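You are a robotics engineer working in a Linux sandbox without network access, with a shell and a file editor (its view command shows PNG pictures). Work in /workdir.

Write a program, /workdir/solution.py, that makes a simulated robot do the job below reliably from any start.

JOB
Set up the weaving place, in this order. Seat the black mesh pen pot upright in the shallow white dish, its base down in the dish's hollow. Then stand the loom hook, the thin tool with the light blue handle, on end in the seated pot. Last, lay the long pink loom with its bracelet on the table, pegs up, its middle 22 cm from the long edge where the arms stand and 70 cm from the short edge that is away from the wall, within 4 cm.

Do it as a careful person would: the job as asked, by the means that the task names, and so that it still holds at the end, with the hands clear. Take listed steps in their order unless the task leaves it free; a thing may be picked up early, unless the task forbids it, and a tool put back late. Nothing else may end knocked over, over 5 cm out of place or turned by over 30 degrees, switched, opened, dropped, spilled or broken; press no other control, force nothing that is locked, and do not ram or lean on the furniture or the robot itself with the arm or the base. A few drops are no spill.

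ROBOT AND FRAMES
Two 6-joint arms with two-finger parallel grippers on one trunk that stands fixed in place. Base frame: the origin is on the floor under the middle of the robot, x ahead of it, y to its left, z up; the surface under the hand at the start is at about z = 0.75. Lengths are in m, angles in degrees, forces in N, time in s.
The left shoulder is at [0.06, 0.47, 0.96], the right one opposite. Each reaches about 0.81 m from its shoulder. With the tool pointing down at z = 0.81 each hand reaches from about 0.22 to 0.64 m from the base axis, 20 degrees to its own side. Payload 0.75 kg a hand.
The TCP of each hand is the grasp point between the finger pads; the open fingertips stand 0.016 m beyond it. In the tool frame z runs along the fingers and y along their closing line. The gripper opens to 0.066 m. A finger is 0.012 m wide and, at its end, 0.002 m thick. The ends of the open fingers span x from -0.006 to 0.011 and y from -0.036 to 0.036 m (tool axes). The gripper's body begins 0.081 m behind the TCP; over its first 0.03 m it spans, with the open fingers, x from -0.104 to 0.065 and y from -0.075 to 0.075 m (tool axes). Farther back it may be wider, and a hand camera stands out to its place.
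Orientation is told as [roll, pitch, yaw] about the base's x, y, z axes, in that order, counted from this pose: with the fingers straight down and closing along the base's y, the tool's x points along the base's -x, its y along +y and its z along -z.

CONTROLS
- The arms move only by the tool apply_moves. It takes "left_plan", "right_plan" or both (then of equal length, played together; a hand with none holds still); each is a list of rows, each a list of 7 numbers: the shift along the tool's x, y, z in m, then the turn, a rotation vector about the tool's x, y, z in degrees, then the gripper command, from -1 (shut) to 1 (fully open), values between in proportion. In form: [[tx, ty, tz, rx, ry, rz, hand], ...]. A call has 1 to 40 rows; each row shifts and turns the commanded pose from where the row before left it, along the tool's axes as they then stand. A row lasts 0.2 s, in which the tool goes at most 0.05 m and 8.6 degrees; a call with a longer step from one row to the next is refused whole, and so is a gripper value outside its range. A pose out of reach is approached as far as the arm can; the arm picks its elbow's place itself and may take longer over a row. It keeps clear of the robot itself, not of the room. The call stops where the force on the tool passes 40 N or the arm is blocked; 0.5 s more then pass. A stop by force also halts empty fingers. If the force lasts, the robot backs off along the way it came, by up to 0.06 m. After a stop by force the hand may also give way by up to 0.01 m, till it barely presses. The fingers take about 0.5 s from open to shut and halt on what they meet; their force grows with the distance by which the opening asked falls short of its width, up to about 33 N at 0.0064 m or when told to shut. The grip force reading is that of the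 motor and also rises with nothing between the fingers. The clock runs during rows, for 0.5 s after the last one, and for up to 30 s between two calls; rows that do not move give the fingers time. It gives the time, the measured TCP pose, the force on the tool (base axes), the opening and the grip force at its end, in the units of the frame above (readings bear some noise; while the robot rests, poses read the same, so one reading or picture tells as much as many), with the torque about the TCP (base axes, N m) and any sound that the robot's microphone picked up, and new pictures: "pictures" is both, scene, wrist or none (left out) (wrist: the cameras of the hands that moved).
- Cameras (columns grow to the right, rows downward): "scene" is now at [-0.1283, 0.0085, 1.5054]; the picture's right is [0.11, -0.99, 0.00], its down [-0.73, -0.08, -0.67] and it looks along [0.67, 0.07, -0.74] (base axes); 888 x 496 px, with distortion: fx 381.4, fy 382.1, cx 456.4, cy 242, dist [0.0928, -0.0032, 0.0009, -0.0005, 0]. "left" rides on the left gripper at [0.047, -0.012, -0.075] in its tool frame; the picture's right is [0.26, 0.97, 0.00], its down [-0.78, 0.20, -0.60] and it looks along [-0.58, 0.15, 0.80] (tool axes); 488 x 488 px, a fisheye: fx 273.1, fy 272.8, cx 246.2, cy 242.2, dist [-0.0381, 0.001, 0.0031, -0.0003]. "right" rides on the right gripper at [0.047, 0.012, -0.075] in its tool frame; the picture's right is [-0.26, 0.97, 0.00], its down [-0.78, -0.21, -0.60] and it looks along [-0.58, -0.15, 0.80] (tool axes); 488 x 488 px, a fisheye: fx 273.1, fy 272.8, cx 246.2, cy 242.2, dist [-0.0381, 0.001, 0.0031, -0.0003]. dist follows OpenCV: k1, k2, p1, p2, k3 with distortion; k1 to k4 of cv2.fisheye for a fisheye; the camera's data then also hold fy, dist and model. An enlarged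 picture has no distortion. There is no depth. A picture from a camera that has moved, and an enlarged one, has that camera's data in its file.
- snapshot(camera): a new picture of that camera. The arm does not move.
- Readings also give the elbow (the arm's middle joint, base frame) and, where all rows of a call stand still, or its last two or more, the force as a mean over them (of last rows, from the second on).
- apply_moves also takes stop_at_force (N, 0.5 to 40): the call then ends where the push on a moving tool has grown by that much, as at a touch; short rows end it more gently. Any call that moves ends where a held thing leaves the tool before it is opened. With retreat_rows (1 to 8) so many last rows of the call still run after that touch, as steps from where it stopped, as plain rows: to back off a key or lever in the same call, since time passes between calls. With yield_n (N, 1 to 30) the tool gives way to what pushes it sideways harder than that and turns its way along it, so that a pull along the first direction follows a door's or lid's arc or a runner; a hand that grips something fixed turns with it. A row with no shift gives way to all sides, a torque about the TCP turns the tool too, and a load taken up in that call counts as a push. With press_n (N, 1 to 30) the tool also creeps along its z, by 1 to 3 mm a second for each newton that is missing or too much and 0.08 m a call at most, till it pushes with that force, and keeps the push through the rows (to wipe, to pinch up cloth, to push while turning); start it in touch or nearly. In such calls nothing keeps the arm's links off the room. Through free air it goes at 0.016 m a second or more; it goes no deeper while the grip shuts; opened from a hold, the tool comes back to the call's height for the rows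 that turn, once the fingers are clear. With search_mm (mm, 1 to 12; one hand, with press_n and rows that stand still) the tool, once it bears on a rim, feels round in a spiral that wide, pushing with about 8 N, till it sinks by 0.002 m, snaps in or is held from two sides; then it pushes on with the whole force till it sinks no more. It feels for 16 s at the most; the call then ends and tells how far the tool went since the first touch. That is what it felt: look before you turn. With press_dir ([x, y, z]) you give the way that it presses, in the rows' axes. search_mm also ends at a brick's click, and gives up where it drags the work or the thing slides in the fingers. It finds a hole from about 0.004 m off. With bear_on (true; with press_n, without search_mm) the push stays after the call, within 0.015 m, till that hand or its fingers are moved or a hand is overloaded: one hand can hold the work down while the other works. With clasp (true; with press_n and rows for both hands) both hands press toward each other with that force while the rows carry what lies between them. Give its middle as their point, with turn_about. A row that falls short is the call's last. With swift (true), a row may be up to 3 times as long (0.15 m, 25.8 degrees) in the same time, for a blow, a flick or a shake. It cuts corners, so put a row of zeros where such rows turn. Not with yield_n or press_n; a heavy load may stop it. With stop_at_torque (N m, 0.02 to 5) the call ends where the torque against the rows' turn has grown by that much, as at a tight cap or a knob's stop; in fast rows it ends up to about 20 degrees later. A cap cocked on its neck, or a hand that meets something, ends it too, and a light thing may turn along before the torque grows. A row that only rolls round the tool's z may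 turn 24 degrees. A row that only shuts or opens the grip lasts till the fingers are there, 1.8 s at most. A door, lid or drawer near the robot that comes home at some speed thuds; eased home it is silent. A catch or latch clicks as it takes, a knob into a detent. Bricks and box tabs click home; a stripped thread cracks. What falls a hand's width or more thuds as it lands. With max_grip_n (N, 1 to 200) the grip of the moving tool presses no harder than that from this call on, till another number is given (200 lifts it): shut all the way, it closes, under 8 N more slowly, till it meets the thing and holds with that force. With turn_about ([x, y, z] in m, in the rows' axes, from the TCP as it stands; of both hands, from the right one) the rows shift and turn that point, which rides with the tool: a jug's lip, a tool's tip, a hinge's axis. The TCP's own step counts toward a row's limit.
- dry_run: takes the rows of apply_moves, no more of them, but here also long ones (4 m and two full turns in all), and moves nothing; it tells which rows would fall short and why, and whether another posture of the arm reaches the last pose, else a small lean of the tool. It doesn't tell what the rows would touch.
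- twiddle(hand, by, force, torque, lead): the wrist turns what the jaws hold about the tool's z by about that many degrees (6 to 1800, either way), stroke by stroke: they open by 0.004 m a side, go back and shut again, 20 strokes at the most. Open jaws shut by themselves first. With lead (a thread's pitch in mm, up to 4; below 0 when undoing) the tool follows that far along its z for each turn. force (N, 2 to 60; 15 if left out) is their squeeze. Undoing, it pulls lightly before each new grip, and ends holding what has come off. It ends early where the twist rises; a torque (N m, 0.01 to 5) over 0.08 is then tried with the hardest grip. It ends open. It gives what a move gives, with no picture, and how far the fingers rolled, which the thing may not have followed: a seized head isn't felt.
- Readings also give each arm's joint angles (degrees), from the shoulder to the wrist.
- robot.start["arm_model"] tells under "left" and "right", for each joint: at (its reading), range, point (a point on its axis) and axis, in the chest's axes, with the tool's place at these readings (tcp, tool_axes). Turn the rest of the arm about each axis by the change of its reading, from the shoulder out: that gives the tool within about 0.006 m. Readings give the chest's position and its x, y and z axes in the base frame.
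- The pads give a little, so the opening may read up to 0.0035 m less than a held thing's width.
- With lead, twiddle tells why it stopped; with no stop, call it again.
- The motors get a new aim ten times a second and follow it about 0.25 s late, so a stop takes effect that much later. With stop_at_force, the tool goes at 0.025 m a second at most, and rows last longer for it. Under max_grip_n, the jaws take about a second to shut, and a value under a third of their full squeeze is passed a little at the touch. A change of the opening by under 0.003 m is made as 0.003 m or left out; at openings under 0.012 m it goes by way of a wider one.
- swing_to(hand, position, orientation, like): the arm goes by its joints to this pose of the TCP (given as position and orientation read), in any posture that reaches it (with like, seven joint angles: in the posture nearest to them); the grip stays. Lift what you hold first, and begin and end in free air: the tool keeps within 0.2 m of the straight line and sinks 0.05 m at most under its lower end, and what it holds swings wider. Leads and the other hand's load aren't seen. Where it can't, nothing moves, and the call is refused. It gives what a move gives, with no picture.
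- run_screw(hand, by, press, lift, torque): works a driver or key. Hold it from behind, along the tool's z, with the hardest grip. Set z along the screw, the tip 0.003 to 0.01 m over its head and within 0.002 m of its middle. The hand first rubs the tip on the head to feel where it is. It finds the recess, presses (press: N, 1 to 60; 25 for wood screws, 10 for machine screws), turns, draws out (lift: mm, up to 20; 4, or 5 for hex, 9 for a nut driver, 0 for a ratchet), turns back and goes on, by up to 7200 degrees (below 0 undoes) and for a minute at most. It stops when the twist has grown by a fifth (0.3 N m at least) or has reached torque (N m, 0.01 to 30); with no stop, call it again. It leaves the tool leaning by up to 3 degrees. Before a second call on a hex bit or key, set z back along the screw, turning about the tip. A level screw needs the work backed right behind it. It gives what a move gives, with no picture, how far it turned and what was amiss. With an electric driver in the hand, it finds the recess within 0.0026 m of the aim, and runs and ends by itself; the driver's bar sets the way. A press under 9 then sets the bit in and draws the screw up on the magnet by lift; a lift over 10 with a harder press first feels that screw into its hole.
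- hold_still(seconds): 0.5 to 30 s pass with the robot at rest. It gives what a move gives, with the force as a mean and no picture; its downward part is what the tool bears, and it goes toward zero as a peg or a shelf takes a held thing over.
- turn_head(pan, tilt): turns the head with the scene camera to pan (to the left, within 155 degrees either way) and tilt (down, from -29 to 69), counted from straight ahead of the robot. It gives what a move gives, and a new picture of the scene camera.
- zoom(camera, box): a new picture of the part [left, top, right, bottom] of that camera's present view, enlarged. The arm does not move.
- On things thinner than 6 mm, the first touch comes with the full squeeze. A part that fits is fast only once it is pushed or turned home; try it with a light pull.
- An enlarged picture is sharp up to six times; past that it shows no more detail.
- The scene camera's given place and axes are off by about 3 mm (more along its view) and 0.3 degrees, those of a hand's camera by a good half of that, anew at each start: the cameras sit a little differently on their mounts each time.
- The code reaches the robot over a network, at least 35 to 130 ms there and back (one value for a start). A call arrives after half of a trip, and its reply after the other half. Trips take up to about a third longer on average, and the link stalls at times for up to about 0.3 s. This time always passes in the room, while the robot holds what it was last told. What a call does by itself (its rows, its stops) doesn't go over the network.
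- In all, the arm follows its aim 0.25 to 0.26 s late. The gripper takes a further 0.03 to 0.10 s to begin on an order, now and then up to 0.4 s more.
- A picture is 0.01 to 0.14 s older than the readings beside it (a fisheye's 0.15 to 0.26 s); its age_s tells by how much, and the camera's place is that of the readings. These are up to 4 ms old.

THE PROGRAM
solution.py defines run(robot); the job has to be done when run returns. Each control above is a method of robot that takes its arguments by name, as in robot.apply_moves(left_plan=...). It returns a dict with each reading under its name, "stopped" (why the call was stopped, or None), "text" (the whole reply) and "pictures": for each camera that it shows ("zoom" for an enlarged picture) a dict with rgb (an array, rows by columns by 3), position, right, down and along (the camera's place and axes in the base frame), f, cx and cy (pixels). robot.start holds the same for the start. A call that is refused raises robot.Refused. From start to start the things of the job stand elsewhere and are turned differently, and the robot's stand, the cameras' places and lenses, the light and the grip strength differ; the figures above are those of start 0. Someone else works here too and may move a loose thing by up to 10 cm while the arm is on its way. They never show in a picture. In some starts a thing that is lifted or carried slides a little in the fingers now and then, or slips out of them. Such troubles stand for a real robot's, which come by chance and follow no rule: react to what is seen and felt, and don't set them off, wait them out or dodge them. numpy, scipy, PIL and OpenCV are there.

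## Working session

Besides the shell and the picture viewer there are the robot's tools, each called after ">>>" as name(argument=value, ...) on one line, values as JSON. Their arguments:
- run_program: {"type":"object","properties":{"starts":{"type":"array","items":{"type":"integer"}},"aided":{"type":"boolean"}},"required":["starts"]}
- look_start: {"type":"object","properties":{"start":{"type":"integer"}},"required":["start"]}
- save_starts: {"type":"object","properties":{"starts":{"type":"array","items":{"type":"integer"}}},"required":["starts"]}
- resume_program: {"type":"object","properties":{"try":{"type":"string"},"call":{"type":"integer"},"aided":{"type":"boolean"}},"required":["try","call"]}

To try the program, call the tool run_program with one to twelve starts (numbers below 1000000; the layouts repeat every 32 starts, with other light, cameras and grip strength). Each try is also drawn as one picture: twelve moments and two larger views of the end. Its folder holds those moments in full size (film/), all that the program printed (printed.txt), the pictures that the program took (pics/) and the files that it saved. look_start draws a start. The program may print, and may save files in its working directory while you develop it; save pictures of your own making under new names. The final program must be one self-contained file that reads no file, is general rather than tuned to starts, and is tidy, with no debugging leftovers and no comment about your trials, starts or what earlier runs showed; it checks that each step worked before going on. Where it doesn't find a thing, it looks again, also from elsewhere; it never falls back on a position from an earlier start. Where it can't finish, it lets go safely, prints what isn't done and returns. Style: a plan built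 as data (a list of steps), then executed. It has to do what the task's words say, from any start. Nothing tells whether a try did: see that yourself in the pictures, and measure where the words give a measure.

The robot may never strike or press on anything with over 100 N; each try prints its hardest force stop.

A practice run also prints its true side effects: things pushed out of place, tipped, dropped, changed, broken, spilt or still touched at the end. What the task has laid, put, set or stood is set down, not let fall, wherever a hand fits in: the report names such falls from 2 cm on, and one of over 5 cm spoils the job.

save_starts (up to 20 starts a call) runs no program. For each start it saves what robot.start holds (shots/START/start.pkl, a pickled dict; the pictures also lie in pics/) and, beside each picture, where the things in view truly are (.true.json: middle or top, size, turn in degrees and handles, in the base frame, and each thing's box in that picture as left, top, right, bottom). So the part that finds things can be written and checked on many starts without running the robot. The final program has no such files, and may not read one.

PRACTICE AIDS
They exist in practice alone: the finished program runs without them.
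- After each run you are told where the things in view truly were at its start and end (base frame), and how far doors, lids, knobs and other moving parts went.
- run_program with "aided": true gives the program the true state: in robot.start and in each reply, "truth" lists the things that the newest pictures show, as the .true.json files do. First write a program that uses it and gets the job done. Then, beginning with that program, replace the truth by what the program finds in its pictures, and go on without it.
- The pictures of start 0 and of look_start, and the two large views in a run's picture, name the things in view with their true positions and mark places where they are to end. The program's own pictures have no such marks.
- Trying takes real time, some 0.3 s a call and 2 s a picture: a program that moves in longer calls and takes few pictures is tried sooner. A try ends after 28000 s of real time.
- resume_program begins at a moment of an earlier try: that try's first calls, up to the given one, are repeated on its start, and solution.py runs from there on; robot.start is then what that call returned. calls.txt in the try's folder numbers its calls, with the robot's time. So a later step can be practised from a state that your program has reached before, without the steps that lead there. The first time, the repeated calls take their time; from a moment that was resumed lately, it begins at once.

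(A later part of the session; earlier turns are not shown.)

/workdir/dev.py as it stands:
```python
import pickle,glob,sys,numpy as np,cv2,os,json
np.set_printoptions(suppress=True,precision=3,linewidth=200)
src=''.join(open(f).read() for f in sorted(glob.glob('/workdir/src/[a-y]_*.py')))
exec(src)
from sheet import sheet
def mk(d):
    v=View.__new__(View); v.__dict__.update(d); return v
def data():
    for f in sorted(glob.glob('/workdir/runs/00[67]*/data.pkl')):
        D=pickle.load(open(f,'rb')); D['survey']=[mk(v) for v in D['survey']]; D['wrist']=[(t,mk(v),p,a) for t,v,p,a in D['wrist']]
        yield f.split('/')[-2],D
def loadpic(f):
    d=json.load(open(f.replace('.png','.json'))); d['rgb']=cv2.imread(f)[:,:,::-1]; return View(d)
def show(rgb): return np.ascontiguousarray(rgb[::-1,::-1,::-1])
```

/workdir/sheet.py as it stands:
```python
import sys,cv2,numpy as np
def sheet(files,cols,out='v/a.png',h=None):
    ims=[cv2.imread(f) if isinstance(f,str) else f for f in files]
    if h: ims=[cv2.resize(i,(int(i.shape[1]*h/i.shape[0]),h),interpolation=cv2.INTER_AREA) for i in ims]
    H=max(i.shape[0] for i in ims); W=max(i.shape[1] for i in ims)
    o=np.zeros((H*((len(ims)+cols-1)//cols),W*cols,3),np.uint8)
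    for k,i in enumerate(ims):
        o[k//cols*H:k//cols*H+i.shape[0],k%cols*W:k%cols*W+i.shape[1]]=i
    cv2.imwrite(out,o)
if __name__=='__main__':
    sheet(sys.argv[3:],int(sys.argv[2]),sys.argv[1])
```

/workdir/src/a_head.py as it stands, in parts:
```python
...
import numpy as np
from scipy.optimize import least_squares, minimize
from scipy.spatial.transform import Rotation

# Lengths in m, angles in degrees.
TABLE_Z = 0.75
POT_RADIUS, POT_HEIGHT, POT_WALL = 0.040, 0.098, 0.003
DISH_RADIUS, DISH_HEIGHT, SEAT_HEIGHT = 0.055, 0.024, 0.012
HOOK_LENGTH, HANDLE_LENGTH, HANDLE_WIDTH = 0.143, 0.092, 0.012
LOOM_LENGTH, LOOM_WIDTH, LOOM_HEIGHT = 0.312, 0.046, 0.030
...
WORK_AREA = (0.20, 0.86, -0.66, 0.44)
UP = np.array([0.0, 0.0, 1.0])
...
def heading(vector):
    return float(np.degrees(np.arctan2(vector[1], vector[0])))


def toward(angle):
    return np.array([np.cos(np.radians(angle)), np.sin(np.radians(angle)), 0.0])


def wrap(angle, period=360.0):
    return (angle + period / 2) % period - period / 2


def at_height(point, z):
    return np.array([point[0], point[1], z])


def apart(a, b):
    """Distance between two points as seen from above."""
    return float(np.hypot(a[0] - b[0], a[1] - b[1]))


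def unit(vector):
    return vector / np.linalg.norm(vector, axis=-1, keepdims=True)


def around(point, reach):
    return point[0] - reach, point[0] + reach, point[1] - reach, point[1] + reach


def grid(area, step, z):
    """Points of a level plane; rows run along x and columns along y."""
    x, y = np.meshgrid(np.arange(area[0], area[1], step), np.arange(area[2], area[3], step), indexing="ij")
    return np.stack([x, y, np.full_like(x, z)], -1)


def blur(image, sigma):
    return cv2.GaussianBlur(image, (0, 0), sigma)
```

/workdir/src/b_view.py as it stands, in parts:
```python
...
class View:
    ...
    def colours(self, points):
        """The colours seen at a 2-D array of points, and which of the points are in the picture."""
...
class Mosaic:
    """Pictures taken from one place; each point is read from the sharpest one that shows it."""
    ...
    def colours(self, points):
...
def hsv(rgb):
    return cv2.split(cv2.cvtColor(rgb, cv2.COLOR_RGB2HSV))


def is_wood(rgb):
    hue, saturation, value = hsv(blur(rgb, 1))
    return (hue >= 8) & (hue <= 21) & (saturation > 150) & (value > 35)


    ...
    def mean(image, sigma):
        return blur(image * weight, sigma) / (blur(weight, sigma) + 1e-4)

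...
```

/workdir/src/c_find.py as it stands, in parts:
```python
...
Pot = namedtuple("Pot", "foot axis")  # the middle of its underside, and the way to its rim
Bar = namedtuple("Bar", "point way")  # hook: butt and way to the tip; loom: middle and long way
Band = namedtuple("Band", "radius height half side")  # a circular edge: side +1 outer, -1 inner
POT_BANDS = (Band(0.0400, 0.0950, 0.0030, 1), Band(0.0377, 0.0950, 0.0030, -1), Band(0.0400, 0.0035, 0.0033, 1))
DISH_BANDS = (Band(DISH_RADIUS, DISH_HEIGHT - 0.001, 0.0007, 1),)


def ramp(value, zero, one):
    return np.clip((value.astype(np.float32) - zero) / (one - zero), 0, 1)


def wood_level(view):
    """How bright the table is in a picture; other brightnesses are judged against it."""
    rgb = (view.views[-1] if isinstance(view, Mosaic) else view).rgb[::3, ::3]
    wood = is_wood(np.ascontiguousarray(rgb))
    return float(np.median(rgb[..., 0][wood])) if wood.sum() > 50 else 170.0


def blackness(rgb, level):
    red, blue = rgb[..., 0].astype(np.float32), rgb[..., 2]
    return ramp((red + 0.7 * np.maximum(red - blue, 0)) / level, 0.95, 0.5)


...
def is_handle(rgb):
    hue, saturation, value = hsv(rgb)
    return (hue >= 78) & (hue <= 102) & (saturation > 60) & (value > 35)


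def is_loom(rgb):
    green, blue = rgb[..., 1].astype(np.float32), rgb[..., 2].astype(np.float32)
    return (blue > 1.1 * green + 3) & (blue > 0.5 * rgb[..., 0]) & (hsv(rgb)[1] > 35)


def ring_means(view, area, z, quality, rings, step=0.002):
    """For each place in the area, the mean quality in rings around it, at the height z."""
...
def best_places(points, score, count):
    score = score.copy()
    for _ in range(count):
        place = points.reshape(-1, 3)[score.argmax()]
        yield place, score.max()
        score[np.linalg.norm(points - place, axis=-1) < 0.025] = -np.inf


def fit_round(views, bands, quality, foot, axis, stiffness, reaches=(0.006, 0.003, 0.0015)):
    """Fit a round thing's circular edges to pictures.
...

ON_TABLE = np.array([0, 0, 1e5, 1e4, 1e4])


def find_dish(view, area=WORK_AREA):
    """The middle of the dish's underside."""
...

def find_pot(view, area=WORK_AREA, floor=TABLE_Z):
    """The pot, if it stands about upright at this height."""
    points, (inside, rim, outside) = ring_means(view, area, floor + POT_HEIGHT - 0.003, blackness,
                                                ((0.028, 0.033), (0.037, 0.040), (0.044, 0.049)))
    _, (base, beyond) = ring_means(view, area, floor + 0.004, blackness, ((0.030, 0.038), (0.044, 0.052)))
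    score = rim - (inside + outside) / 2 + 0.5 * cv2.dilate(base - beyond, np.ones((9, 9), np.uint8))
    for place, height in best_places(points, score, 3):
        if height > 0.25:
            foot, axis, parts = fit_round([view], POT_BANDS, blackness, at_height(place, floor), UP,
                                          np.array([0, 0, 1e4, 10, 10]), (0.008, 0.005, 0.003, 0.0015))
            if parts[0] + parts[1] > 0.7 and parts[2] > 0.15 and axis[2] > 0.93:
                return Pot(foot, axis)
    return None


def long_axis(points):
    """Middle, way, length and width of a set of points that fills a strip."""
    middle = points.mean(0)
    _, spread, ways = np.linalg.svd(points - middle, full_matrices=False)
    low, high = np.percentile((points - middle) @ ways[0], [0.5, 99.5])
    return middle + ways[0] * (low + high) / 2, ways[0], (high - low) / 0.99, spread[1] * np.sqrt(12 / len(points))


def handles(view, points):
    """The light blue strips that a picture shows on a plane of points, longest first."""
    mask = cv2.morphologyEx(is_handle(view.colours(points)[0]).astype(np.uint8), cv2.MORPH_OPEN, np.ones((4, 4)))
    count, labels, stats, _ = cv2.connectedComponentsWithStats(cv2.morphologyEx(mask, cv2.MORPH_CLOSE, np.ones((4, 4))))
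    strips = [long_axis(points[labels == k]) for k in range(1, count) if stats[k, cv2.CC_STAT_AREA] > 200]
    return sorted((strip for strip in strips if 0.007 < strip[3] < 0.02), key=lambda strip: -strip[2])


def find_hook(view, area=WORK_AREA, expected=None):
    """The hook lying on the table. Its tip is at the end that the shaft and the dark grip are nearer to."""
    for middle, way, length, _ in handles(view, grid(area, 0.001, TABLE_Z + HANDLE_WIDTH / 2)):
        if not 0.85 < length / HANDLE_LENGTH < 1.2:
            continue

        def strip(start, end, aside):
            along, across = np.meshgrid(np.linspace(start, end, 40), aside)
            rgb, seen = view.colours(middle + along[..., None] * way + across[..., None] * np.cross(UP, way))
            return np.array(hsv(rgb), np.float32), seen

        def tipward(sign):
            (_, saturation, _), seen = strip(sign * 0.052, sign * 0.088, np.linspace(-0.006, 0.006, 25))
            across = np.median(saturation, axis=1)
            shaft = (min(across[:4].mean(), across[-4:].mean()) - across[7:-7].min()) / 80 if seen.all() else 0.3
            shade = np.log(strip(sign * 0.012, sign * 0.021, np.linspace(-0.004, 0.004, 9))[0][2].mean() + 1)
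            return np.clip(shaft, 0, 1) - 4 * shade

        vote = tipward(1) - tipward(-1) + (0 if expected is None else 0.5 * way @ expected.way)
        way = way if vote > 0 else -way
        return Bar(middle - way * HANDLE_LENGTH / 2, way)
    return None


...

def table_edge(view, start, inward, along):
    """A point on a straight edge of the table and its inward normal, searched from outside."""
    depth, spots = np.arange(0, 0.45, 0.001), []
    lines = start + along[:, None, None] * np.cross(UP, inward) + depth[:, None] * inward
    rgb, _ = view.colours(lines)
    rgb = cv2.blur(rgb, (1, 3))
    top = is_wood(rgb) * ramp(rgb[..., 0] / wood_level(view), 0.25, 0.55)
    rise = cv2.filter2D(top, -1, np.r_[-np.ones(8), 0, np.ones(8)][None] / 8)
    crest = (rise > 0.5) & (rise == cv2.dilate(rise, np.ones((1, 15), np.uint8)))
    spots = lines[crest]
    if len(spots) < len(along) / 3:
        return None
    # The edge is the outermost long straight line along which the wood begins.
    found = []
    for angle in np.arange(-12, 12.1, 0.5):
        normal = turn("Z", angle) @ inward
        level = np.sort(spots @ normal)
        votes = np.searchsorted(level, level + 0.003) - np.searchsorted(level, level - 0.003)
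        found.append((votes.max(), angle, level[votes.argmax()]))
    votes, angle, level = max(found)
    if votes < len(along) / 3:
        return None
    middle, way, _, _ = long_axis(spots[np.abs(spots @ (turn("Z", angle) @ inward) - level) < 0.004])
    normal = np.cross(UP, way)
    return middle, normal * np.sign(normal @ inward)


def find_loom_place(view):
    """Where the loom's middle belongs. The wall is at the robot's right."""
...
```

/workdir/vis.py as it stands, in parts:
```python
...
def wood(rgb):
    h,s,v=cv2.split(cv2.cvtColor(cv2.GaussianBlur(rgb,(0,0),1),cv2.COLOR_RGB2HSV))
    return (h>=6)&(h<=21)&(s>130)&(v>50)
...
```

View /workdir/start0/pics/000_scene.png

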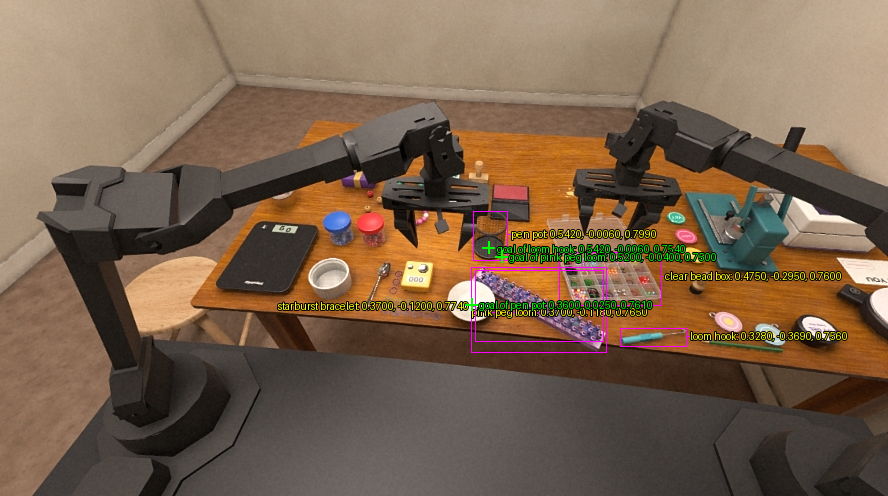

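```bash
cd /workdir && python - <<'E'
import re
s=open('src/a_head.py').read()
s=s.replace('''    x, y = np.meshgrid(np.arange(area[0], area[1], step), np.arange(area[2], area[3], step), indexing="ij")
''','''    lines = [low + step * np.arange(int((high - low) / step + 0.25)) for low, high in (area[:2], area[2:])]
    x, y = np.meshgrid(*lines, indexing="ij")
''')
open('src/a_head.py','w').write(s)
s=open('src/c_find.py').read()
s=s.replace("np.array([0, 0, 1e4, 10, 10])","np.array([0, 0, 1e5, 10, 10])")
open('src/c_find.py','w').write(s)
E
time python t6.py; cat shots/0/pics/*scene*.true.json | head -80
```

```text
006_start1 dish [6.1 1.7] pot (([8.2, 2.3, 0. ]), ([-2. , -0.2]), ([0.72, 0.76, 0.56])) hook (([12.7,  2.3]), -1.1) loom (([5.4, 0.2]), -2.1) goal [4.6 6.5]
    pot pot (([9.8, 2.3, 0. ]), ([-2.1,  0.9]), ([0.69, 0.6 , 0.47]))
    pot pot (([ 9.2,  1.3, -0. ]), ([-1.5,  1.1]), ([0.72, 0.83, 0.39]))
    hook hook (([12.2,  1.8]), -0.3)
    hook hook (([63.6,  5.2]), 179.7)
006_start4 dish [5.1 2.2] pot (([11.4,  1.8,  0. ]), ([-2.8,  0.6]), ([0.72, 0.76, 0.35])) hook (([ 6.3, -3.8]), 0.7) loom (([4.5, 0.2]), -2.1) goal [4.1 9.3]
    pot pot (([11.4,  1.1,  0. ]), ([-1.8,  1.3]), ([0.35, 0.36, 0.4 ]))
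    pot pot (([9.9, 0.2, 0. ]), ([-1.2,  1.7]), ([0.47, 0.53, 0.28]))
    hook hook (([ 6.3, -3.4]), 0.3)
    hook hook None
007_start14 dish [-0.5  2.1] pot (([-1.9,  1.5,  0. ]), ([-0.4,  0.3]), ([0.6 , 0.75, 0.58])) hook (([0.6, 7.2]), 0.4) loom (([-2.3,  0.7]), -1.6) goal [-1.3  1.9]
    pot pot (([-1.3,  3. , -0. ]), ([-1. , -1.3]), ([0.71, 0.74, 0.35]))
    pot pot None
    hook hook (([0.4, 8.8]), 0.1)
    hook hook (([0.6, 9.2]), 0.2)
007_start20 dish [1.  1.6] pot (([1.5, 1.6, 0. ]), ([-0.3,  0.1]), ([0.57, 0.6 , 0.49])) hook (([3.1, 4.5]), 0.3) loom (([ 0.1, -0.6]), -1.6) goal [0.3 6.5]
    pot pot (([2.3, 3.1, 0. ]), ([-0.8, -1.3]), ([0.64, 0.67, 0.46]))
    pot pot (([2.4, 3.4, 0. ]), ([-0.6, -1.4]), ([0.69, 0.75, 0.38]))
    hook hook (([2.6, 6.1]), 0.0)
    hook hook (([2.8, 6.1]), 0.2)
007_start25 dish [ 1.4 -1.1] pot (([ 1.6, -0.8,  0. ]), ([-1.8, -0.1]), ([0.75, 0.96, 0.71])) hook (([3.7, 4.5]), 0.7) loom (([ 0.4, -2.6]), -2.1) goal [ 1.1 -0.7]
    pot pot (([ 1.8, -2. , -0. ]), ([-1.5,  1. ]), ([0.5 , 0.53, 0.19]))
    pot pot None
    hook hook (([3.8, 5.6]), 0.4)
    hook hook (([3.6, 6.1]), -0.0)
007_start27 dish [-5.5 -1.2] pot (([-5.4, -2.3,  0. ]), ([-1.9, -0.2]), ([0.56, 0.93, 0.75])) hook (([-7.3, -3.1]), -0.2) loom (([-8.3, -2.6]), -2.1) goal [-6.4 -2.4]
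    pot pot (([-6.2, -2.7, -0. ]), ([-0.4,  0.9]), ([0.83, 0.89, 0.44]))
    pot pot (([-4.8, -2.2, -0. ]), ([-1.2,  0.5]), ([0.6 , 0.65, 0.28]))
    hook hook (([-7.3, -3.1]), -0.6)
    hook hook (([-7.6, -3.6]), -0.7)
007_start29 dish [-1.9 -0.2] pot (([-2.4, -0.6,  0. ]), ([-0.6,  0.3]), ([0.57, 0.54, 0.54])) hook (([-0.5,  5. ]), 0.4) loom (([-2.9, -1. ]), -2.0) goal [-3.3  1.2]
    pot pot (([-1.1, -1.4, -0. ]), ([-1.7,  1.4]), ([0.39, 0.39, 0.29]))
    pot pot None
    hook hook (([-1. ,  5.6]), 0.0)
    hook hook (([-1. ,  6.2]), 0.1)
{"time_s": 0.0, "things": [{"name": "pen pot", "centre": [0.542, -0.006, 0.799], "size": [0.08, 0.08, 0.098], "yaw": -21.0, "tilt": 0, "foot_top_z": [0.75, 0.848], "box": [473, 211, 507, 260]}, {"name": "dish", "top": [0.36, 0.025, 0.758], "size": [0.055, 0.055], "yaw": -90.0}, {"name": "loom hook", "centre": [0.328, -0.369, 0.756], "size": [0.143, 0.015, 0.012], "yaw": -74.0, "tilt": 0, "foot_top_z": [0.75, 0.762], "box": [620, 328, 686, 346]}, {"name": "pot", "top": [0.542, -0.006, 0.754], "size": [0.055, 0.055], "yaw": -21.0}, {"name": "pink peg loom", "centre": [0.37, -0.118, 0.765], "size": [0.046, 0.312, 0.03], "yaw": -27.0, "tilt": 0, "foot_top_z": [0.75, 0.78], "box": [471, 267, 606, 352]}, {"name": "craft table", "top": [0.58, -0.19, 0.75], "size": [1.6, 0.5], "yaw": -90.0}, {"name": "starburst bracelet", "centre": [0.37, -0.12, 0.774], "size": [0.04, 0.295, 0.008], "yaw": -27.0, "tilt": 0, "foot_top_z": [0.77, 0.779], "box": [475, 270, 603, 341]}, {"name": "loom band", "centre": [0.421, -0.256, 0.764], "size": [0.018, 0.021, 0.004], "yaw": -101.0, "tilt": 50, "foot_top_z": [0.753, 0.775]}, {"name": "loom band", "centre": [0.413, -0.26, 0.761], "size": [0.02, 0.019, 0.007], "yaw": -88.0, "tilt": 30, "foot_top_z": [0.751, 0.771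]}, {"name": "loom band", "centre": [0.446, -0.246, 0.757], "size": [0.02, 0.02, 0.005], "yaw": -81.0, "tilt": 13, "foot_top_z": [0.752, 0.762]}, {"name": "loom band", "centre": [0.444, -0.25, 0.758], "size": [0.019, 0.019, 0.009], "yaw": -80.0, "tilt": 5, "foot_top_z": [0.752, 0.764]}, {"name": "loom band", "centre": [0.425, -0.292, 0.754], "size": [0.021, 0.016, 0.01], "yaw": -81.0, "tilt": 10, "foot_top_z": [0.748, 0.761]}, {"name": "loom band", "centre": [0.453, -0.283, 0.754], "size": [0.02, 0.019, 0.005], "yaw": -80.0, "tilt": 4, "foot_top_z": [0.75, 0.757]}, {"name": "loom band", "centre": [0.463, -0.278, 0.753], "size": [0.023, 0.017, 0.008], "yaw": -81.0, "tilt": 17, "foot_top_z": [0.747, 0.76]}, {"name": "clear bead box", "centre": [0.475, -0.295, 0.76], "size": [0.2, 0.135, 0.02], "yaw": -80.0, "tilt": 0, "foot_top_z": [0.75, 0.77], "box": [559, 252, 661, 305]}, {"name": "rubber band", "centre": [0.325, 0.102, 0.751], "corners": [[0.331, 0.097, 0.752], [0.33, 0.108, 0.754], [0.319, 0.107, 0.751], [0.32, 0.094, 0.751]], "top_z": 0.754}]}
real	0m20.236s
user	0m19.335s
sys	0m1.282s
```

```bash
cd /workdir && cat > t7.py <<'E'
from dev import *
ims=[]
for n,D in data():
    T=D['truth']
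    if n not in('007_start29','007_start20','007_start25','006_start1'): continue
    off=find_dish(Mosaic(D['survey']))-T['dish']['top']; off[2]=0
    for t,v,p,a in D['wrist']:
        if t=='hook' and p[2]>0.83:
            h=T['loom hook']; c=np.array(h['centre'])+off; d=toward(h['yaw'])
            al,ac=np.meshgrid(np.arange(-0.1,0.1,0.0002),np.arange(-0.02,0.02,0.0002))
            rgb,_=v.colours(c+al[...,None]*d+ac[...,None]*np.cross(d,UP))
            im=np.ascontiguousarray(rgb[...,::-1])
            for s in (-0.0715,0.0715): cv2.line(im,(int((s+0.1)/0.0002),0),(int((s+0.1)/0.0002),60),(0,255,0),1)
            for s in range(-90,100,10): cv2.line(im,(int((s/1000+0.1)/0.0002),190),(int((s/1000+0.1)/0.0002),200),(255,255,255),1)
            ims.append(im)
            print(n,[(round(s[2],4),round(s[3],4),round((s[0]-c)@d,4)) for s in handles(v,grid(around(p,0.16),0.001,0.756))])
cv2.imwrite('v/h.png',np.vstack(ims))
E
python t7.py
```

```text
006_start1 [(np.float64(0.0869), np.float64(0.0123), np.float64(-0.0316))]
007_start20 [(np.float64(0.0879), np.float64(0.0126), np.float64(-0.0299))]
007_start25 [(np.float64(0.0858), np.float64(0.0115), np.float64(-0.0322))]
007_start29 [(np.float64(0.0869), np.float64(0.0116), np.float64(-0.0313))]
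```

View /workdir/v/h.png

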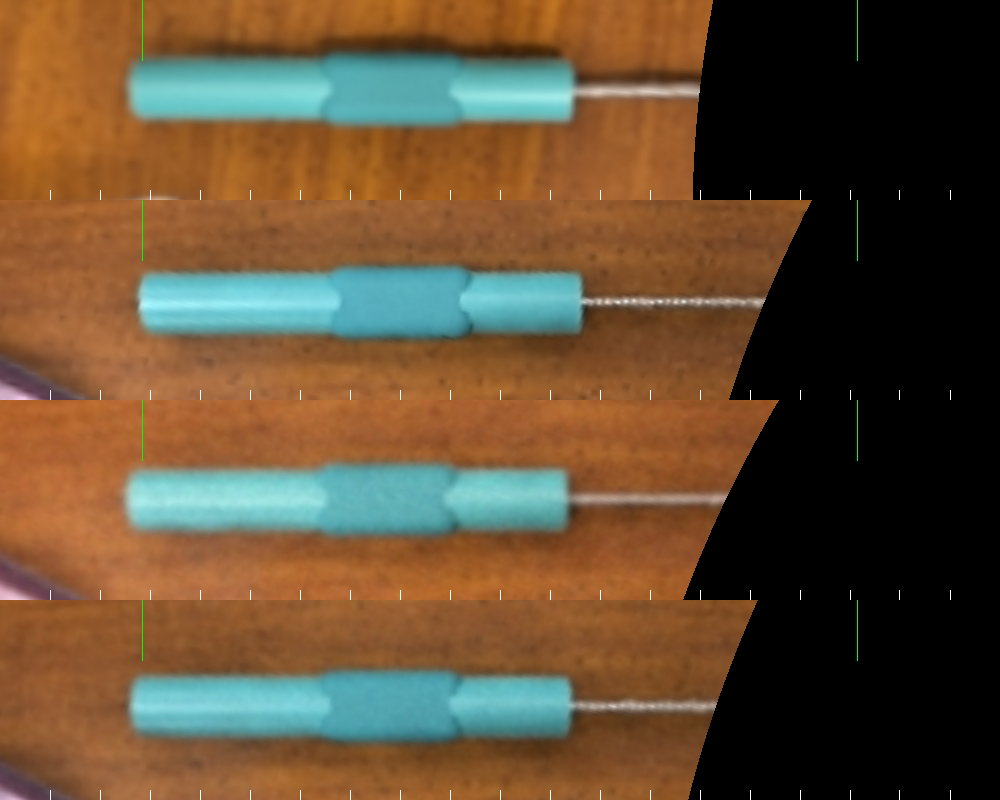

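```bash
cd /workdir && cat > t7.py <<'E'
from dev import *
ims=[]
for n,D in data():
    T=D['truth']
    if n not in('007_start29','006_start1'): continue
    M=Mosaic(D['survey'])
    off=find_dish(M)-T['dish']['top']; off[2]=0
    h=T['pink peg loom']; c=at_height(np.array(h['centre'])+off,0.76); d=toward(h['yaw']+90)
    al,ac=np.meshgrid(np.arange(-0.19,0.19,0.0004),np.arange(-0.045,0.045,0.0004))
    for v in [M]+[v for t,v,p,a in D['wrist'] if t=='loom'][:1]:
        rgb,_=v.colours(c+al[...,None]*d+ac[...,None]*np.cross(d,UP))
        im=np.ascontiguousarray(rgb[...,::-1])
        cs,_=cv2.findContours(is_loom(rgb).astype(np.uint8),cv2.RETR_EXTERNAL,cv2.CHAIN_APPROX_NONE)
        cv2.drawContours(im,cs,-1,(0,255,255),1)
        f=lambda a,b:(int((a+.19)/.0004),int((b+.045)/.0004))
        cv2.rectangle(im,f(-.156,-.023),f(.156,.023),(0,255,0),1)
        ims.append(im)
cv2.imwrite('v/h.png',np.vstack(ims))
ims=[]
for n,D in data():
    if n not in('007_start29','006_start1'): continue
    M=Mosaic(D['survey']); g=find_loom_place(M)
    rgb,_=M.colours(grid(around(g,0.25),0.001,0.75)); w=is_wood(rgb)
    m=rgb.copy(); m[~w]=(0,255,0)
    ims+= [show(rgb),show(m)]
sheet(ims,2,'v/o.png')
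E
python t7.py
```

```text
(no output)
```

View /workdir/v/h.png

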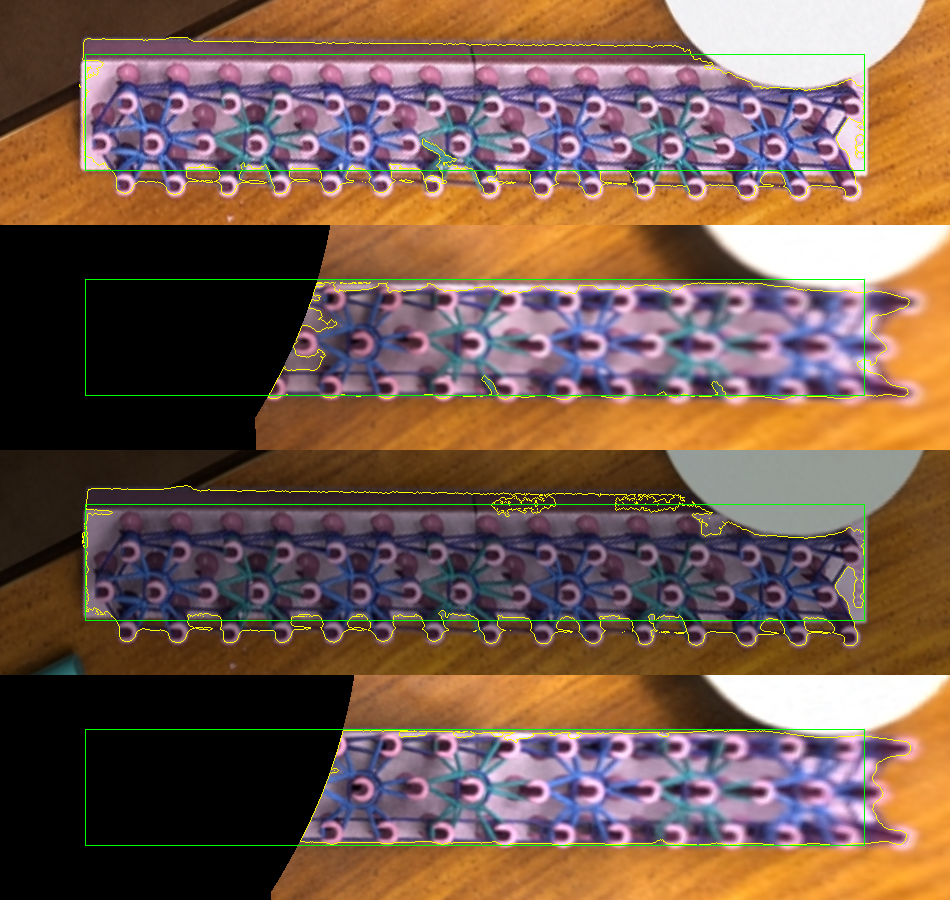

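View /workdir/v/o.png

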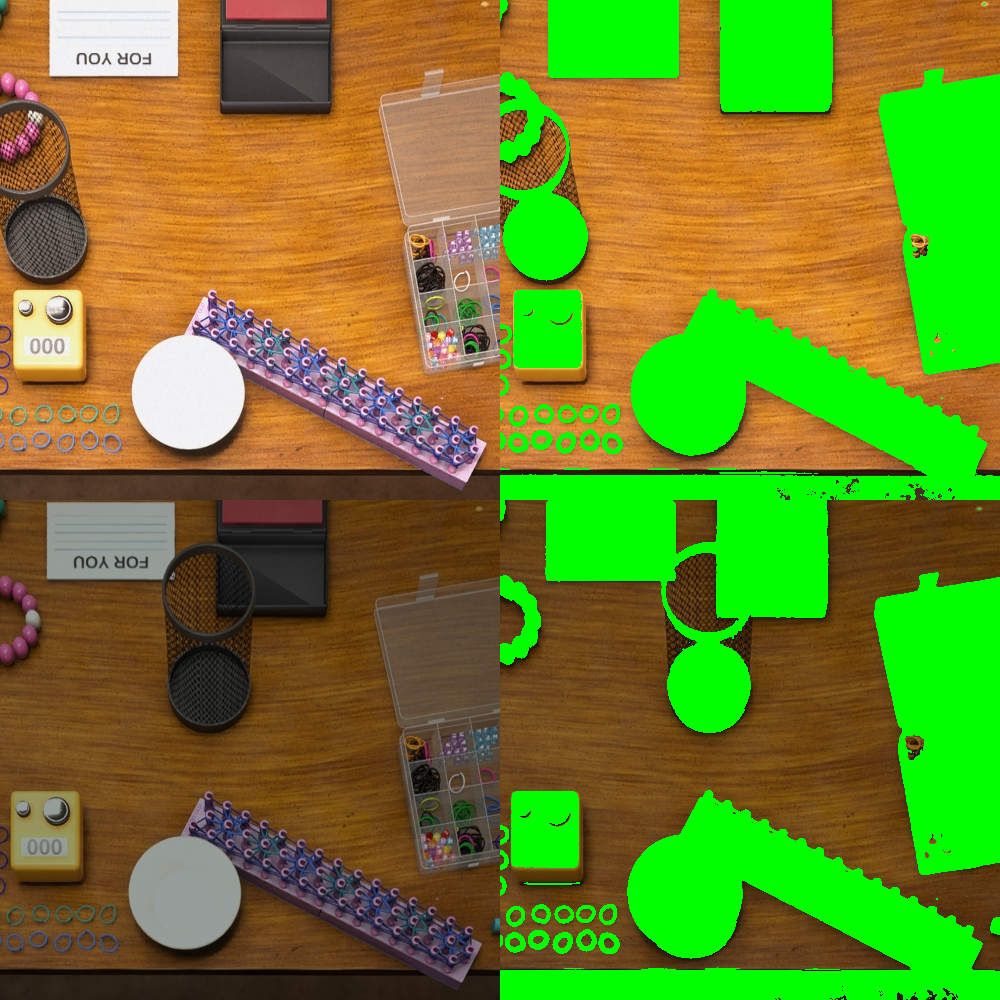

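```bash
cd /workdir && python - <<'E'
s=open('src/a_head.py').read()
s=s.replace("0.143, 0.092, 0.012","0.143, 0.086, 0.012")
s=s.replace("from scipy.optimize import least_squares, minimize\nfrom scipy.spatial.transform import Rotation","from scipy.optimize import least_squares\nfrom scipy.spatial.transform import Rotation\nfrom scipy.stats import theilslopes")
s=s.replace('''def blur(image, sigma):''','''def plane(origin, first, firsts, second, seconds):
    """Points at given distances from an origin along two directions (rows, columns)."""
    return origin + np.asarray(firsts)[:, None, None] * first + np.asarray(seconds)[:, None] * second


def blur(image, sigma):''')
open('src/a_head.py','w').write(s)

s=open('src/c_find.py').read()
a=s.index('def find_pot('); b=s.index('def long_axis')
s=s[:a]+'''def trace_pot(views, pot, stiffness):
    """The pot near a given pose."""
    foot, axis, parts = fit_round(views, POT_BANDS, blackness, *pot, stiffness, (0.008, 0.005, 0.003, 0.0015))
    LOG('   trace_pot',len(views),parts,1000*(foot-pot.foot),np.degrees(axis[:2]))#DEV
    return Pot(foot, axis) if parts[0] + parts[1] > 0.7 and parts[2] > 0.15 and axis[2] > 0.9 else None


def find_pot(view, area=WORK_AREA, floor=TABLE_Z):
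    """The pot, if it stands about upright at this height."""
    points, (inside, rim, outside) = ring_means(view, area, floor + POT_HEIGHT - 0.003, blackness,
                                                ((0.028, 0.033), (0.037, 0.040), (0.044, 0.049)))
    _, (base, beyond) = ring_means(view, area, floor + 0.004, blackness, ((0.030, 0.038), (0.044, 0.052)))
    score = rim - (inside + outside) / 2 + 0.5 * cv2.dilate(base - beyond, np.ones((9, 9), np.uint8))
    pots = (trace_pot([view], Pot(at_height(place, floor), UP), KNOWN_HEIGHT)
            for place, height in best_places(points, score, 3) if height > 0.25)
    return next(filter(None, pots), None)


'''+s[b:]
s=s.replace('''ON_TABLE = np.array([0, 0, 1e5, 1e4, 1e4])


''','')
s=s.replace('''DISH_BANDS = (Band(DISH_RADIUS, DISH_HEIGHT - 0.001, 0.0007, 1),)
''','''DISH_BANDS = (Band(DISH_RADIUS, DISH_HEIGHT - 0.001, 0.0007, 1),)

# How firmly a fit keeps a round thing's x, y, z and its two leans at their first values.
ON_TABLE = np.array([0, 0, 1e5, 1e4, 1e4])
KNOWN_HEIGHT = np.array([0, 0, 1e5, 10, 10])
FREE = np.array([0, 0, 300, 10, 10])
''')
a=s.index('def find_hook('); b=s.index('def table_edge')
s=s[:a]+'''def find_hook(view):
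    """The hook lying on the table. Its tip is at the end that the shaft and the dark grip are nearer to."""
    for middle, way, length, _ in handles(view, grid(WORK_AREA, 0.001, TABLE_Z + HANDLE_WIDTH / 2)):
        if not 0.9 < length / HANDLE_LENGTH < 1.25:
            continue

        def tipward(way):
            side = np.cross(UP, way)
            shaft = view.colours(plane(middle, side, np.linspace(-0.006, 0.006, 25), way, np.linspace(0.05, 0.085, 40)))
            grip = view.colours(plane(middle, side, np.linspace(-0.004, 0.004, 9), way, np.linspace(0.008, 0.02, 20)))
            across = np.median(hsv(shaft[0])[1], axis=1)
            paler = min(across[:4].mean(), across[-4:].mean()) - across[7:-7].min()
            return np.clip(paler / 80, 0, 1) - 4 * np.log(hsv(grip[0])[2].mean() + 1)

        LOG('   hook votes',tipward(way),tipward(-way),length)#DEV
        way = max(way, -way, key=tipward)
        return Bar(middle - way * HANDLE_LENGTH / 2, way)
    return None


def trace_hook(view, hook):
    """The lying hook near a given pose; only the butt end of its handle has to be in view."""
    for middle, way, length, _ in handles(view, grid(around(hook.point, 0.12), 0.001, hook.point[2])):
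        way = way * np.sign(way @ hook.way)
        butt = middle - way * length / 2
        if length > 0.035 and way @ hook.way > 0.96 and apart(butt, hook.point) < 0.012:
            return Bar(butt, way)
    return None


def trace_held_hook(view, hook):
    """The hook in the hand, hanging about tip down. Its distance from the camera is taken as given."""
    ray = unit(hook.point - view.position)
    across = unit(np.cross(ray, hook.way))
    points = plane(hook.point, np.cross(across, ray), np.arange(-0.05, 0.12, 0.0005),
                   across, np.arange(-0.07, 0.07, 0.0005))
    mask = cv2.morphologyEx(is_handle(view.colours(points)[0]).astype(np.uint8), cv2.MORPH_OPEN, np.ones((12, 12)))
    if mask.sum() < 1000:
        return None
    middle, way, length, _ = long_axis(points[mask > 0])
    way = way * np.sign(way @ hook.way)
    # The shorter the handle looks, the more it points away from the camera.
    slants = np.radians(np.arange(10, 80))
    lengths = HANDLE_LENGTH * np.sin(slants) * (1 - 0.1 * np.cos(slants)) + HANDLE_WIDTH * np.cos(slants) * 0.9
    slant = np.interp(length, lengths, slants)
    return Bar(middle - way * (length - HANDLE_WIDTH * np.cos(slant)) / 2, np.sin(slant) * way + np.cos(slant) * ray)


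def find_standing_hook(view, pot):
    """The hook standing in the pot: of all ways it can lean on the rim, the one that fits its handle."""
    feet = np.array([pot.foot + 0.004 * pot.axis + reach * toward(angle)
                     for reach in (0.006, 0.015, 0.024, 0.033) for angle in range(0, 360, 15)])
    rests = np.array([pot.foot + POT_HEIGHT * pot.axis + 0.031 * toward(angle) for angle in range(0, 360, 5)])
    ways = unit(rests[:, None] - feet).reshape(-1, 3)
    feet = np.tile(feet, (len(rests), 1))
    points = feet[:, None] + np.linspace(HOOK_LENGTH - HANDLE_LENGTH, HOOK_LENGTH, 20)[:, None] * ways[:, None]
    cover = is_handle(view.colours(points)[0]).mean(1)
    best = cover.argmax()
    LOG('   standing cover',cover[best],feet[best]-pot.foot,ways[best])#DEV
    return Bar(points[best, -1], -ways[best]) if cover[best] > 0.6 else None


def trace_loom(view, loom):
    """The loom near a given pose, by the middle line of its outline against the wood."""
    along, across, side = np.arange(-200, 201) / 1000, np.arange(-45, 46) / 1000, np.cross(UP, loom.way)
    rgb, _ = view.colours(plane(at_height(loom.point, TABLE_Z + 0.013), loom.way, along, side, across))
    solid = cv2.morphologyEx((~is_wood(rgb)).astype(np.uint8), cv2.MORPH_CLOSE, np.ones((25, 3)))
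    width, pink, within = solid.sum(1), is_loom(rgb).sum(1) > 20, np.abs(along) < LOOM_LENGTH / 2 - 0.012
    clean = within & pink & (width > 40) & (width < 68) & ~solid[:, [0, -1]].any(1)
    LOG('   trace_loom',clean.sum(),(within & (width < 20)).sum(),(pink & (np.abs(along) > 0.19)).sum())#DEV
    if clean.sum() < 60 or (within & (width < 20)).sum() > 5:
        return None
    slope, offset = theilslopes((solid @ across)[clean] / width[clean], along[clean], method="joint")[:2]
    return Bar(loom.point + offset * side, unit(loom.way + slope * side))


def find_loom(view):
    """The loom lying on the table."""
    step = 0.003
    points = grid(WORK_AREA, step, TABLE_Z + 0.013)
    mask = cv2.morphologyEx(is_loom(view.colours(points)[0]).astype(np.uint8), cv2.MORPH_CLOSE, np.ones((4, 4)))
    mask, reach = blur(mask.astype(np.float32), 1.5), int(LOOM_LENGTH / 2 / step) + 2
    offsets, guesses = step * np.moveaxis(np.mgrid[-reach:reach + 1, -reach:reach + 1], 0, -1), []
    for angle in range(0, 180, 3):
        along, across = np.abs(offsets @ toward(angle)[:2]), np.abs(offsets @ toward(angle + 90)[:2])
        kernel = ((along < LOOM_LENGTH / 2) & (across < LOOM_WIDTH / 2)).astype(np.float32)
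        cover = cv2.filter2D(mask, -1, kernel / kernel.sum(), borderType=cv2.BORDER_CONSTANT)
        guesses.append((cover.max(), angle, cover.argmax()))
    cover, angle, index = max(guesses)
    if cover < 0.7:
        return None
    loom = Bar(at_height(points.reshape(-1, 3)[index], TABLE_Z), toward(angle))
    return trace_loom(view, loom) or loom


'''+s[b:]
open('src/c_find.py','w').write(s)
E
cat > src/a_zdev.py <<'E'
def LOG(*a):#DEV
    print(*[np.round(x,3) if isinstance(x,(np.ndarray,float,np.floating)) else x for x in a])#DEV
np.set_printoptions(suppress=True,precision=3,linewidth=200)#DEV
LEADS=[]#DEV
E
cat > t6.py <<'E'
from dev import *
import dev
dev.LOG=lambda *a:None
def mm(a): return np.round(1000*np.asarray(a),1)
for n,D in data():
    T=D['truth']; M=Mosaic(D['survey'])
    d=find_dish(M); off=d-T['dish']['top']; off[2]=0
    p=find_pot(M); h=find_hook(M); l=find_loom(M)
    fp=lambda p: None if p is None else (mm(p.foot-T['pen pot']['centre']+[0,0,.049]-off),np.degrees(p.axis[:2]).round(1))
    fh=lambda h: None if h is None else (mm(h.point+h.way*HOOK_LENGTH/2-T['loom hook']['centre']-off)[:2],round(wrap(heading(h.way)-T['loom hook']['yaw']),1))
    fl=lambda l: None if l is None else (mm(l.point-T['pink peg loom']['centre']-off)[:2],round(wrap(heading(l.way)-90-T['pink peg loom']['yaw'],180),1))
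    print(n,mm(off),*[str(x).replace('array','') for x in (fp(p),fh(h),fl(l))])
    for t,v,pos,a in D['wrist']:
        r={'pot':lambda:fp(trace_pot([v,M],p,FREE)),'hook':lambda:fh(trace_hook(v,h)),'loom':lambda:fl(trace_loom(v,l))}[t]()
        print('     ',t,str(r).replace('array',''))
E
python t6.py
```

```text
006_start1 [6.1 1.7 0. ] (([2.2, 0.6, 0. ]), ([-2. , -0.2])) (([3.6, 0.5]), -1.1) (([1.6, 2. ]), -0.6)
      pot (([ 4.4,  0.4, -1.2]), ([-2.3,  0.3]))
      pot (([ 3.8,  0.2, -0.5]), ([-2.1,  0.4]))
      hook (([3.9, 0. ]), -0.3)
      hook (([5. , 0.1]), -0.2)
      loom (([1.3, 2.1]), -1.0)
      loom (([ 6.6, -0.6]), -1.8)
006_start4 [5.1 2.2 0. ] (([ 6.3, -0.4,  0. ]), ([-2.8,  0.6])) (([ 1.2, -3. ]), 0.7) (([1.7, 1.9]), -0.5)
      pot (([ 5.6, -0.7,  0.4]), ([-2.1,  0.8]))
      pot (([ 5.1, -0.5,  0.7]), ([-2.2,  0.7]))
      hook (([ 1.3, -3.4]), 0.2)
      hook None
      loom (([1.7, 1.9]), -0.5)
      loom (([3. , 1.2]), -0.8)
007_start14 [-0.5  2.1  0. ] (([-1.4, -0.5,  0. ]), ([-0.4,  0.3])) (([0.8, 2.1]), 0.4) (([0.3, 2. ]), -0.5)
      pot (([-1.2, -0.5, -0.3]), ([-0.4,  0.1]))
      pot (([-1.1, -0.6, -0.5]), ([-0.3,  0.1]))
      hook (([0.6, 4.3]), 0.1)
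      hook (([0.8, 5.3]), 0.1)
      loom (([-0.1,  2.2]), -0.5)
      loom None
007_start20 [1.  1.6 0. ] (([ 0.5, -0. ,  0. ]), ([-0.3,  0.1])) (([ 2.1, -0.1]), 0.3) (([1.8, 2.5]), -0.4)
      pot (([ 1.4,  1.2, -0. ]), ([-0.8, -0.7]))
      pot (([ 1.8,  1.2, -0. ]), ([-1.1, -0.7]))
      hook (([1.5, 2.3]), 0.0)
      hook (([1.6, 3.3]), 0.2)
      loom (([1.8, 2.5]), -0.4)
      loom (([3.1, 1.8]), -0.4)
007_start25 [ 1.4 -1.1  0. ] (([0.1, 0.3, 0. ]), ([-1.8, -0.1])) (([2.3, 2.5]), 0.7) (([-0.1, -0.6]), -0.3)
      pot (([ 1. , -0. , -0.4]), ([-2. ,  0.2]))
      pot (([ 0.9,  0.5, -1.4]), ([-1. , -0.1]))
      hook (([2.3, 4. ]), 0.2)
      hook (([2.2, 5. ]), -0.2)
      loom (([-0.5, -0.3]), -0.3)
      loom (([ 0.7, -1. ]), -0.9)
007_start27 [-5.5 -1.2  0. ] (([ 0.1, -1.1,  0. ]), ([-1.9, -0.2])) (([-0.5,  0.9]), -0.2) (([0.2, 2.4]), -0.5)
      pot (([ 0.8, -1. , -1.3]), ([-1.1, -0.1]))
      pot (([ 1.2, -1.1, -1.1]), ([-1.5, -0.1]))
      hook (([-0.5,  0.9]), -0.7)
      hook (([-1.1, -0.3]), -0.6)
      loom (([-0.1,  2.6]), -0.9)
      loom (([0.7, 2.2]), -2.2)
007_start29 [-1.9 -0.2  0. ] (([-0.5, -0.4,  0. ]), ([-0.6,  0.3])) (([1.5, 2.2]), 0.4) (([2.1, 4.7]), -0.5)
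      pot (([ 1. , -1.2, -0.6]), ([-1.4,  0.9]))
      pot (([ 0.2, -0. , -0.7]), ([-0.7,  0.1]))
      hook (([0.9, 3.6]), -0.0)
      hook (([0.5, 4.6]), -0.3)
      loom (([1.9, 4.8]), -0.5)
      loom (([3. , 4.3]), -2.2)
```

```bash
cd /workdir && cat > t8.py <<'E'
from dev import *
import dev
dev.LOG=lambda *a:None
rows=[]
DD=list(data())
angles=np.radians(np.arange(0,360,3.0))[:,None]
out=np.c_[np.cos(angles),np.sin(angles),0*angles]
for k,(n,D) in enumerate(DD):
    T=D['truth']; M=Mosaic(D['survey'])
    p=find_pot(M)
    views=[M]+[v for t,v,_,_ in D['wrist'] if t=='pot']
    foot=fit_round(views,POT_BANDS,blackness,p.foot,UP,ON_TABLE)[0]
    for vi,v in enumerate(views):
        lv=wood_level(v)
        for bi,b in enumerate(POT_BANDS):
            pts=foot+b.height*UP+b.radius*out; tg=np.cross(UP,out)
            nm=unit(np.cross(tg,pts-v.position)); nm*=b.side*np.sign((nm*out).sum(1,keepdims=True))
            pts=pts+b.half*np.sign(nm[:,2:])*UP
            off=np.arange(-0.0055,0.0056,0.00025)
            line=pts[:,None]+off[:,None]*nm[:,None]
            S=[v.colours(line+a*tg[:,None]) for a in (-.0012,0,.0012)]
            pr=np.mean([blackness(r,lv) for r,_ in S],0)
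            f=cv2.filter2D(pr,-1,-np.sin(np.linspace(-np.pi,np.pi,13))[None]/3.73)[:,6:-6]
            ok=(f.max(1)>0.25)&S[1][1].all(1)
            g=off[6+f.argmax(1)]
            for i in np.where(ok)[0]: rows.append((k,vi,bi,g[i]*1000,nm[i,0],nm[i,1],nm[i]@out[i],nm[i,2],abs(nm[i,2]),np.degrees(angles[i,0])))
R=np.array(rows); np.save('v/R.npy',R)
A=np.zeros((len(R),2*len(DD)+9))
for j,r in enumerate(R):
    A[j,2*int(r[0]):2*int(r[0])+2]=r[4:6]; A[j,-9+3*int(r[2]):][:3]=r[6:9]
x=least_squares(lambda x:A@x-R[:,3],np.zeros(A.shape[1]),jac=lambda x:A,loss='cauchy',f_scale=0.5).x
print(x[:-9].reshape(-1,2)); print(x[-9:].reshape(3,3)); res=A@x-R[:,3]; print(np.percentile(abs(res),[50,75,90]))
import matplotlib; matplotlib.use('Agg'); import matplotlib.pyplot as plt
fig,ax=plt.subplots(3,2,figsize=(12,8))
for b in range(3):
    for w in range(2):
        m=(R[:,2]==b)&((R[:,1]>0)==w); ax[b,w].scatter(R[m,7],R[m,3]-A[m,:-9]@x[:-9],c=R[m,0],s=5); ax[b,w].grid()
plt.savefig('v/h.png')
E
python t8.py
```

```text
[[ 0.477 -0.099]
 [ 1.13  -0.083]
 [ 0.392  0.362]
 [ 0.565  0.026]
 [ 0.674 -0.118]
 [ 0.263 -0.273]
 [ 0.653 -0.62 ]]
[[ 0.551 -0.996 -0.167]
 [ 0.674 -0.828  0.265]
 [ 0.571  1.694  1.393]]
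[0.37  0.723 1.313]Traceback (most recent call last):
  File "/workdir/t8.py", line 33, in <module>
    import matplotlib; matplotlib.use('Agg'); import matplotlib.pyplot as plt
    ^^^^^^^^^^^^^^^^^
ModuleNotFoundError: No module named 'matplotlib'
```

```bash
cd /workdir && sed -i 's/^POT_BANDS = .*/POT_BANDS = (Band(0.0405, 0.0940, 0.0030, 1), Band(0.0384, 0.0940, 0.0032, -1), Band(0.0405, 0.0052, 0.0047, 1))/' src/c_find.py && python t6.py | grep -v -e '  hook' -e '  loom' ; python - <<'E'
import pickle
s=pickle.load(open('/workdir/shots/0/start.pkl','rb'))
print(s['arm_model']['right'])
print(s.keys())
E
```

```text
006_start1 [6.1 1.7 0. ] (([1.7, 1. , 0. ]), ([-1.2, -0.1])) (([3.6, 0.5]), -1.1) (([1.6, 2. ]), -0.6)
      pot (([ 2.2,  1.3, -0.7]), ([-0.5, -0.2]))
      pot (([1.3, 1.1, 0.4]), ([-0.2, -0.2]))
006_start4 [5.1 2.2 0. ] (([4.4, 0.4, 0. ]), ([-0.6, -0. ])) (([ 1.2, -3. ]), 0.7) (([1.7, 1.9]), -0.5)
      pot (([3.7, 0.5, 0.8]), ([-0.6, -0.1]))
      pot (([3. , 0.4, 1.3]), ([-0.3, -0.1]))
007_start14 [-0.5  2.1  0. ] (([-1.3, -0.2, -0. ]), ([0.3, 0. ])) (([0.8, 2.1]), 0.4) (([0.3, 2. ]), -0.5)
      pot (([-1.3, -0.5, -0. ]), ([-0. ,  0.3]))
      pot (([-1.6, -0.5,  0.1]), ([0.3, 0.2]))
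007_start20 [1.  1.6 0. ] (([ 0.7, -0.1,  0. ]), ([ 0.3, -0. ])) (([ 2.1, -0.1]), 0.3) (([1.8, 2.5]), -0.4)
      pot (([-0.1, -0.3,  0.8]), ([0.3, 0.1]))
      pot (([ 0. , -0.4,  0.8]), ([0.3, 0.1]))
007_start25 [ 1.4 -1.1  0. ] (([-1. ,  0.4, -0. ]), ([-0. , -0.1])) (([2.3, 2.5]), 0.7) (([-0.1, -0.6]), -0.3)
      pot (([-1.1,  0.4,  0.1]), ([-0.1, -0.2]))
      pot (([-0.6,  0.3, -0.4]), ([0., 0.]))
007_start27 [-5.5 -1.2  0. ] (([-0.4, -1. , -0. ]), ([-0.9, -0. ])) (([-0.5,  0.9]), -0.2) (([0.2, 2.4]), -0.5)
      pot (([-0.1, -0.6, -1. ]), ([-0.1, -0.4]))
      pot (([-0.8, -0.9, -0.4]), ([ 0.1, -0.2]))
007_start29 [-1.9 -0.2  0. ] (([-0.5, -0.3, -0. ]), ([ 0.1, -0. ])) (([1.5, 2.2]), 0.4) (([2.1, 4.7]), -0.5)
      pot (([-0.5, -0.2, -0.1]), ([ 0.1, -0.1]))
      pot (([-0.3, -0.2, -0.2]), ([ 0., -0.]))
{'at': [41.2, 9.78, 0.0, 84.04, -0.03, 86.86, 41.11], 'range': [[-175.0, 175.0], [-104.0, 70.0], [0.0, 0.0], [2.0, 178.0], [-175.0, 175.0], [-105.0, 126.0], [-175.0, 175.0]], 'point': [[0.06, -0.47, -0.0481], [0.06, -0.47, 0.0], [0.06, -0.47, 0.0], [0.1425, -0.3978, 0.2855], [0.2926, -0.2663, 0.2722], [0.3677, -0.2006, 0.2656], [0.3668, -0.2015, 0.1608]], 'axis': [[0.0, 0.0, 1.0], [-0.6587, 0.7524, 0.0], [0.0, 0.0, 0.0], [-0.6587, 0.7524, 0.0], [0.7508, 0.6572, -0.0665], [-0.6587, 0.7524, -0.0005], [-0.0085, -0.0081, -0.9999]], 'slides': [False, False, False, False, False, False, False], 'tcp': [0.3661, -0.2022, 0.0658], 'tool_axes': [[-1.0, -0.0008, 0.0077], [-0.0009, 1.0, -0.0081], [-0.0077, -0.0081, -0.9999]]}
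dict_keys(['stopped', 'text', 'time', 'left_position', 'left_orientation', 'left_wrist_force', 'left_torque', 'left_opening', 'left_gripper_force', 'left_joint angles', 'left_elbow', 'right_position', 'right_orientation', 'right_wrist_force', 'right_torque', 'right_opening', 'right_gripper_force', 'right_joint angles', 'right_elbow', 'chest position', 'chest axes', 'head pan, tilt', 'pictures', 'arm_model'])
```

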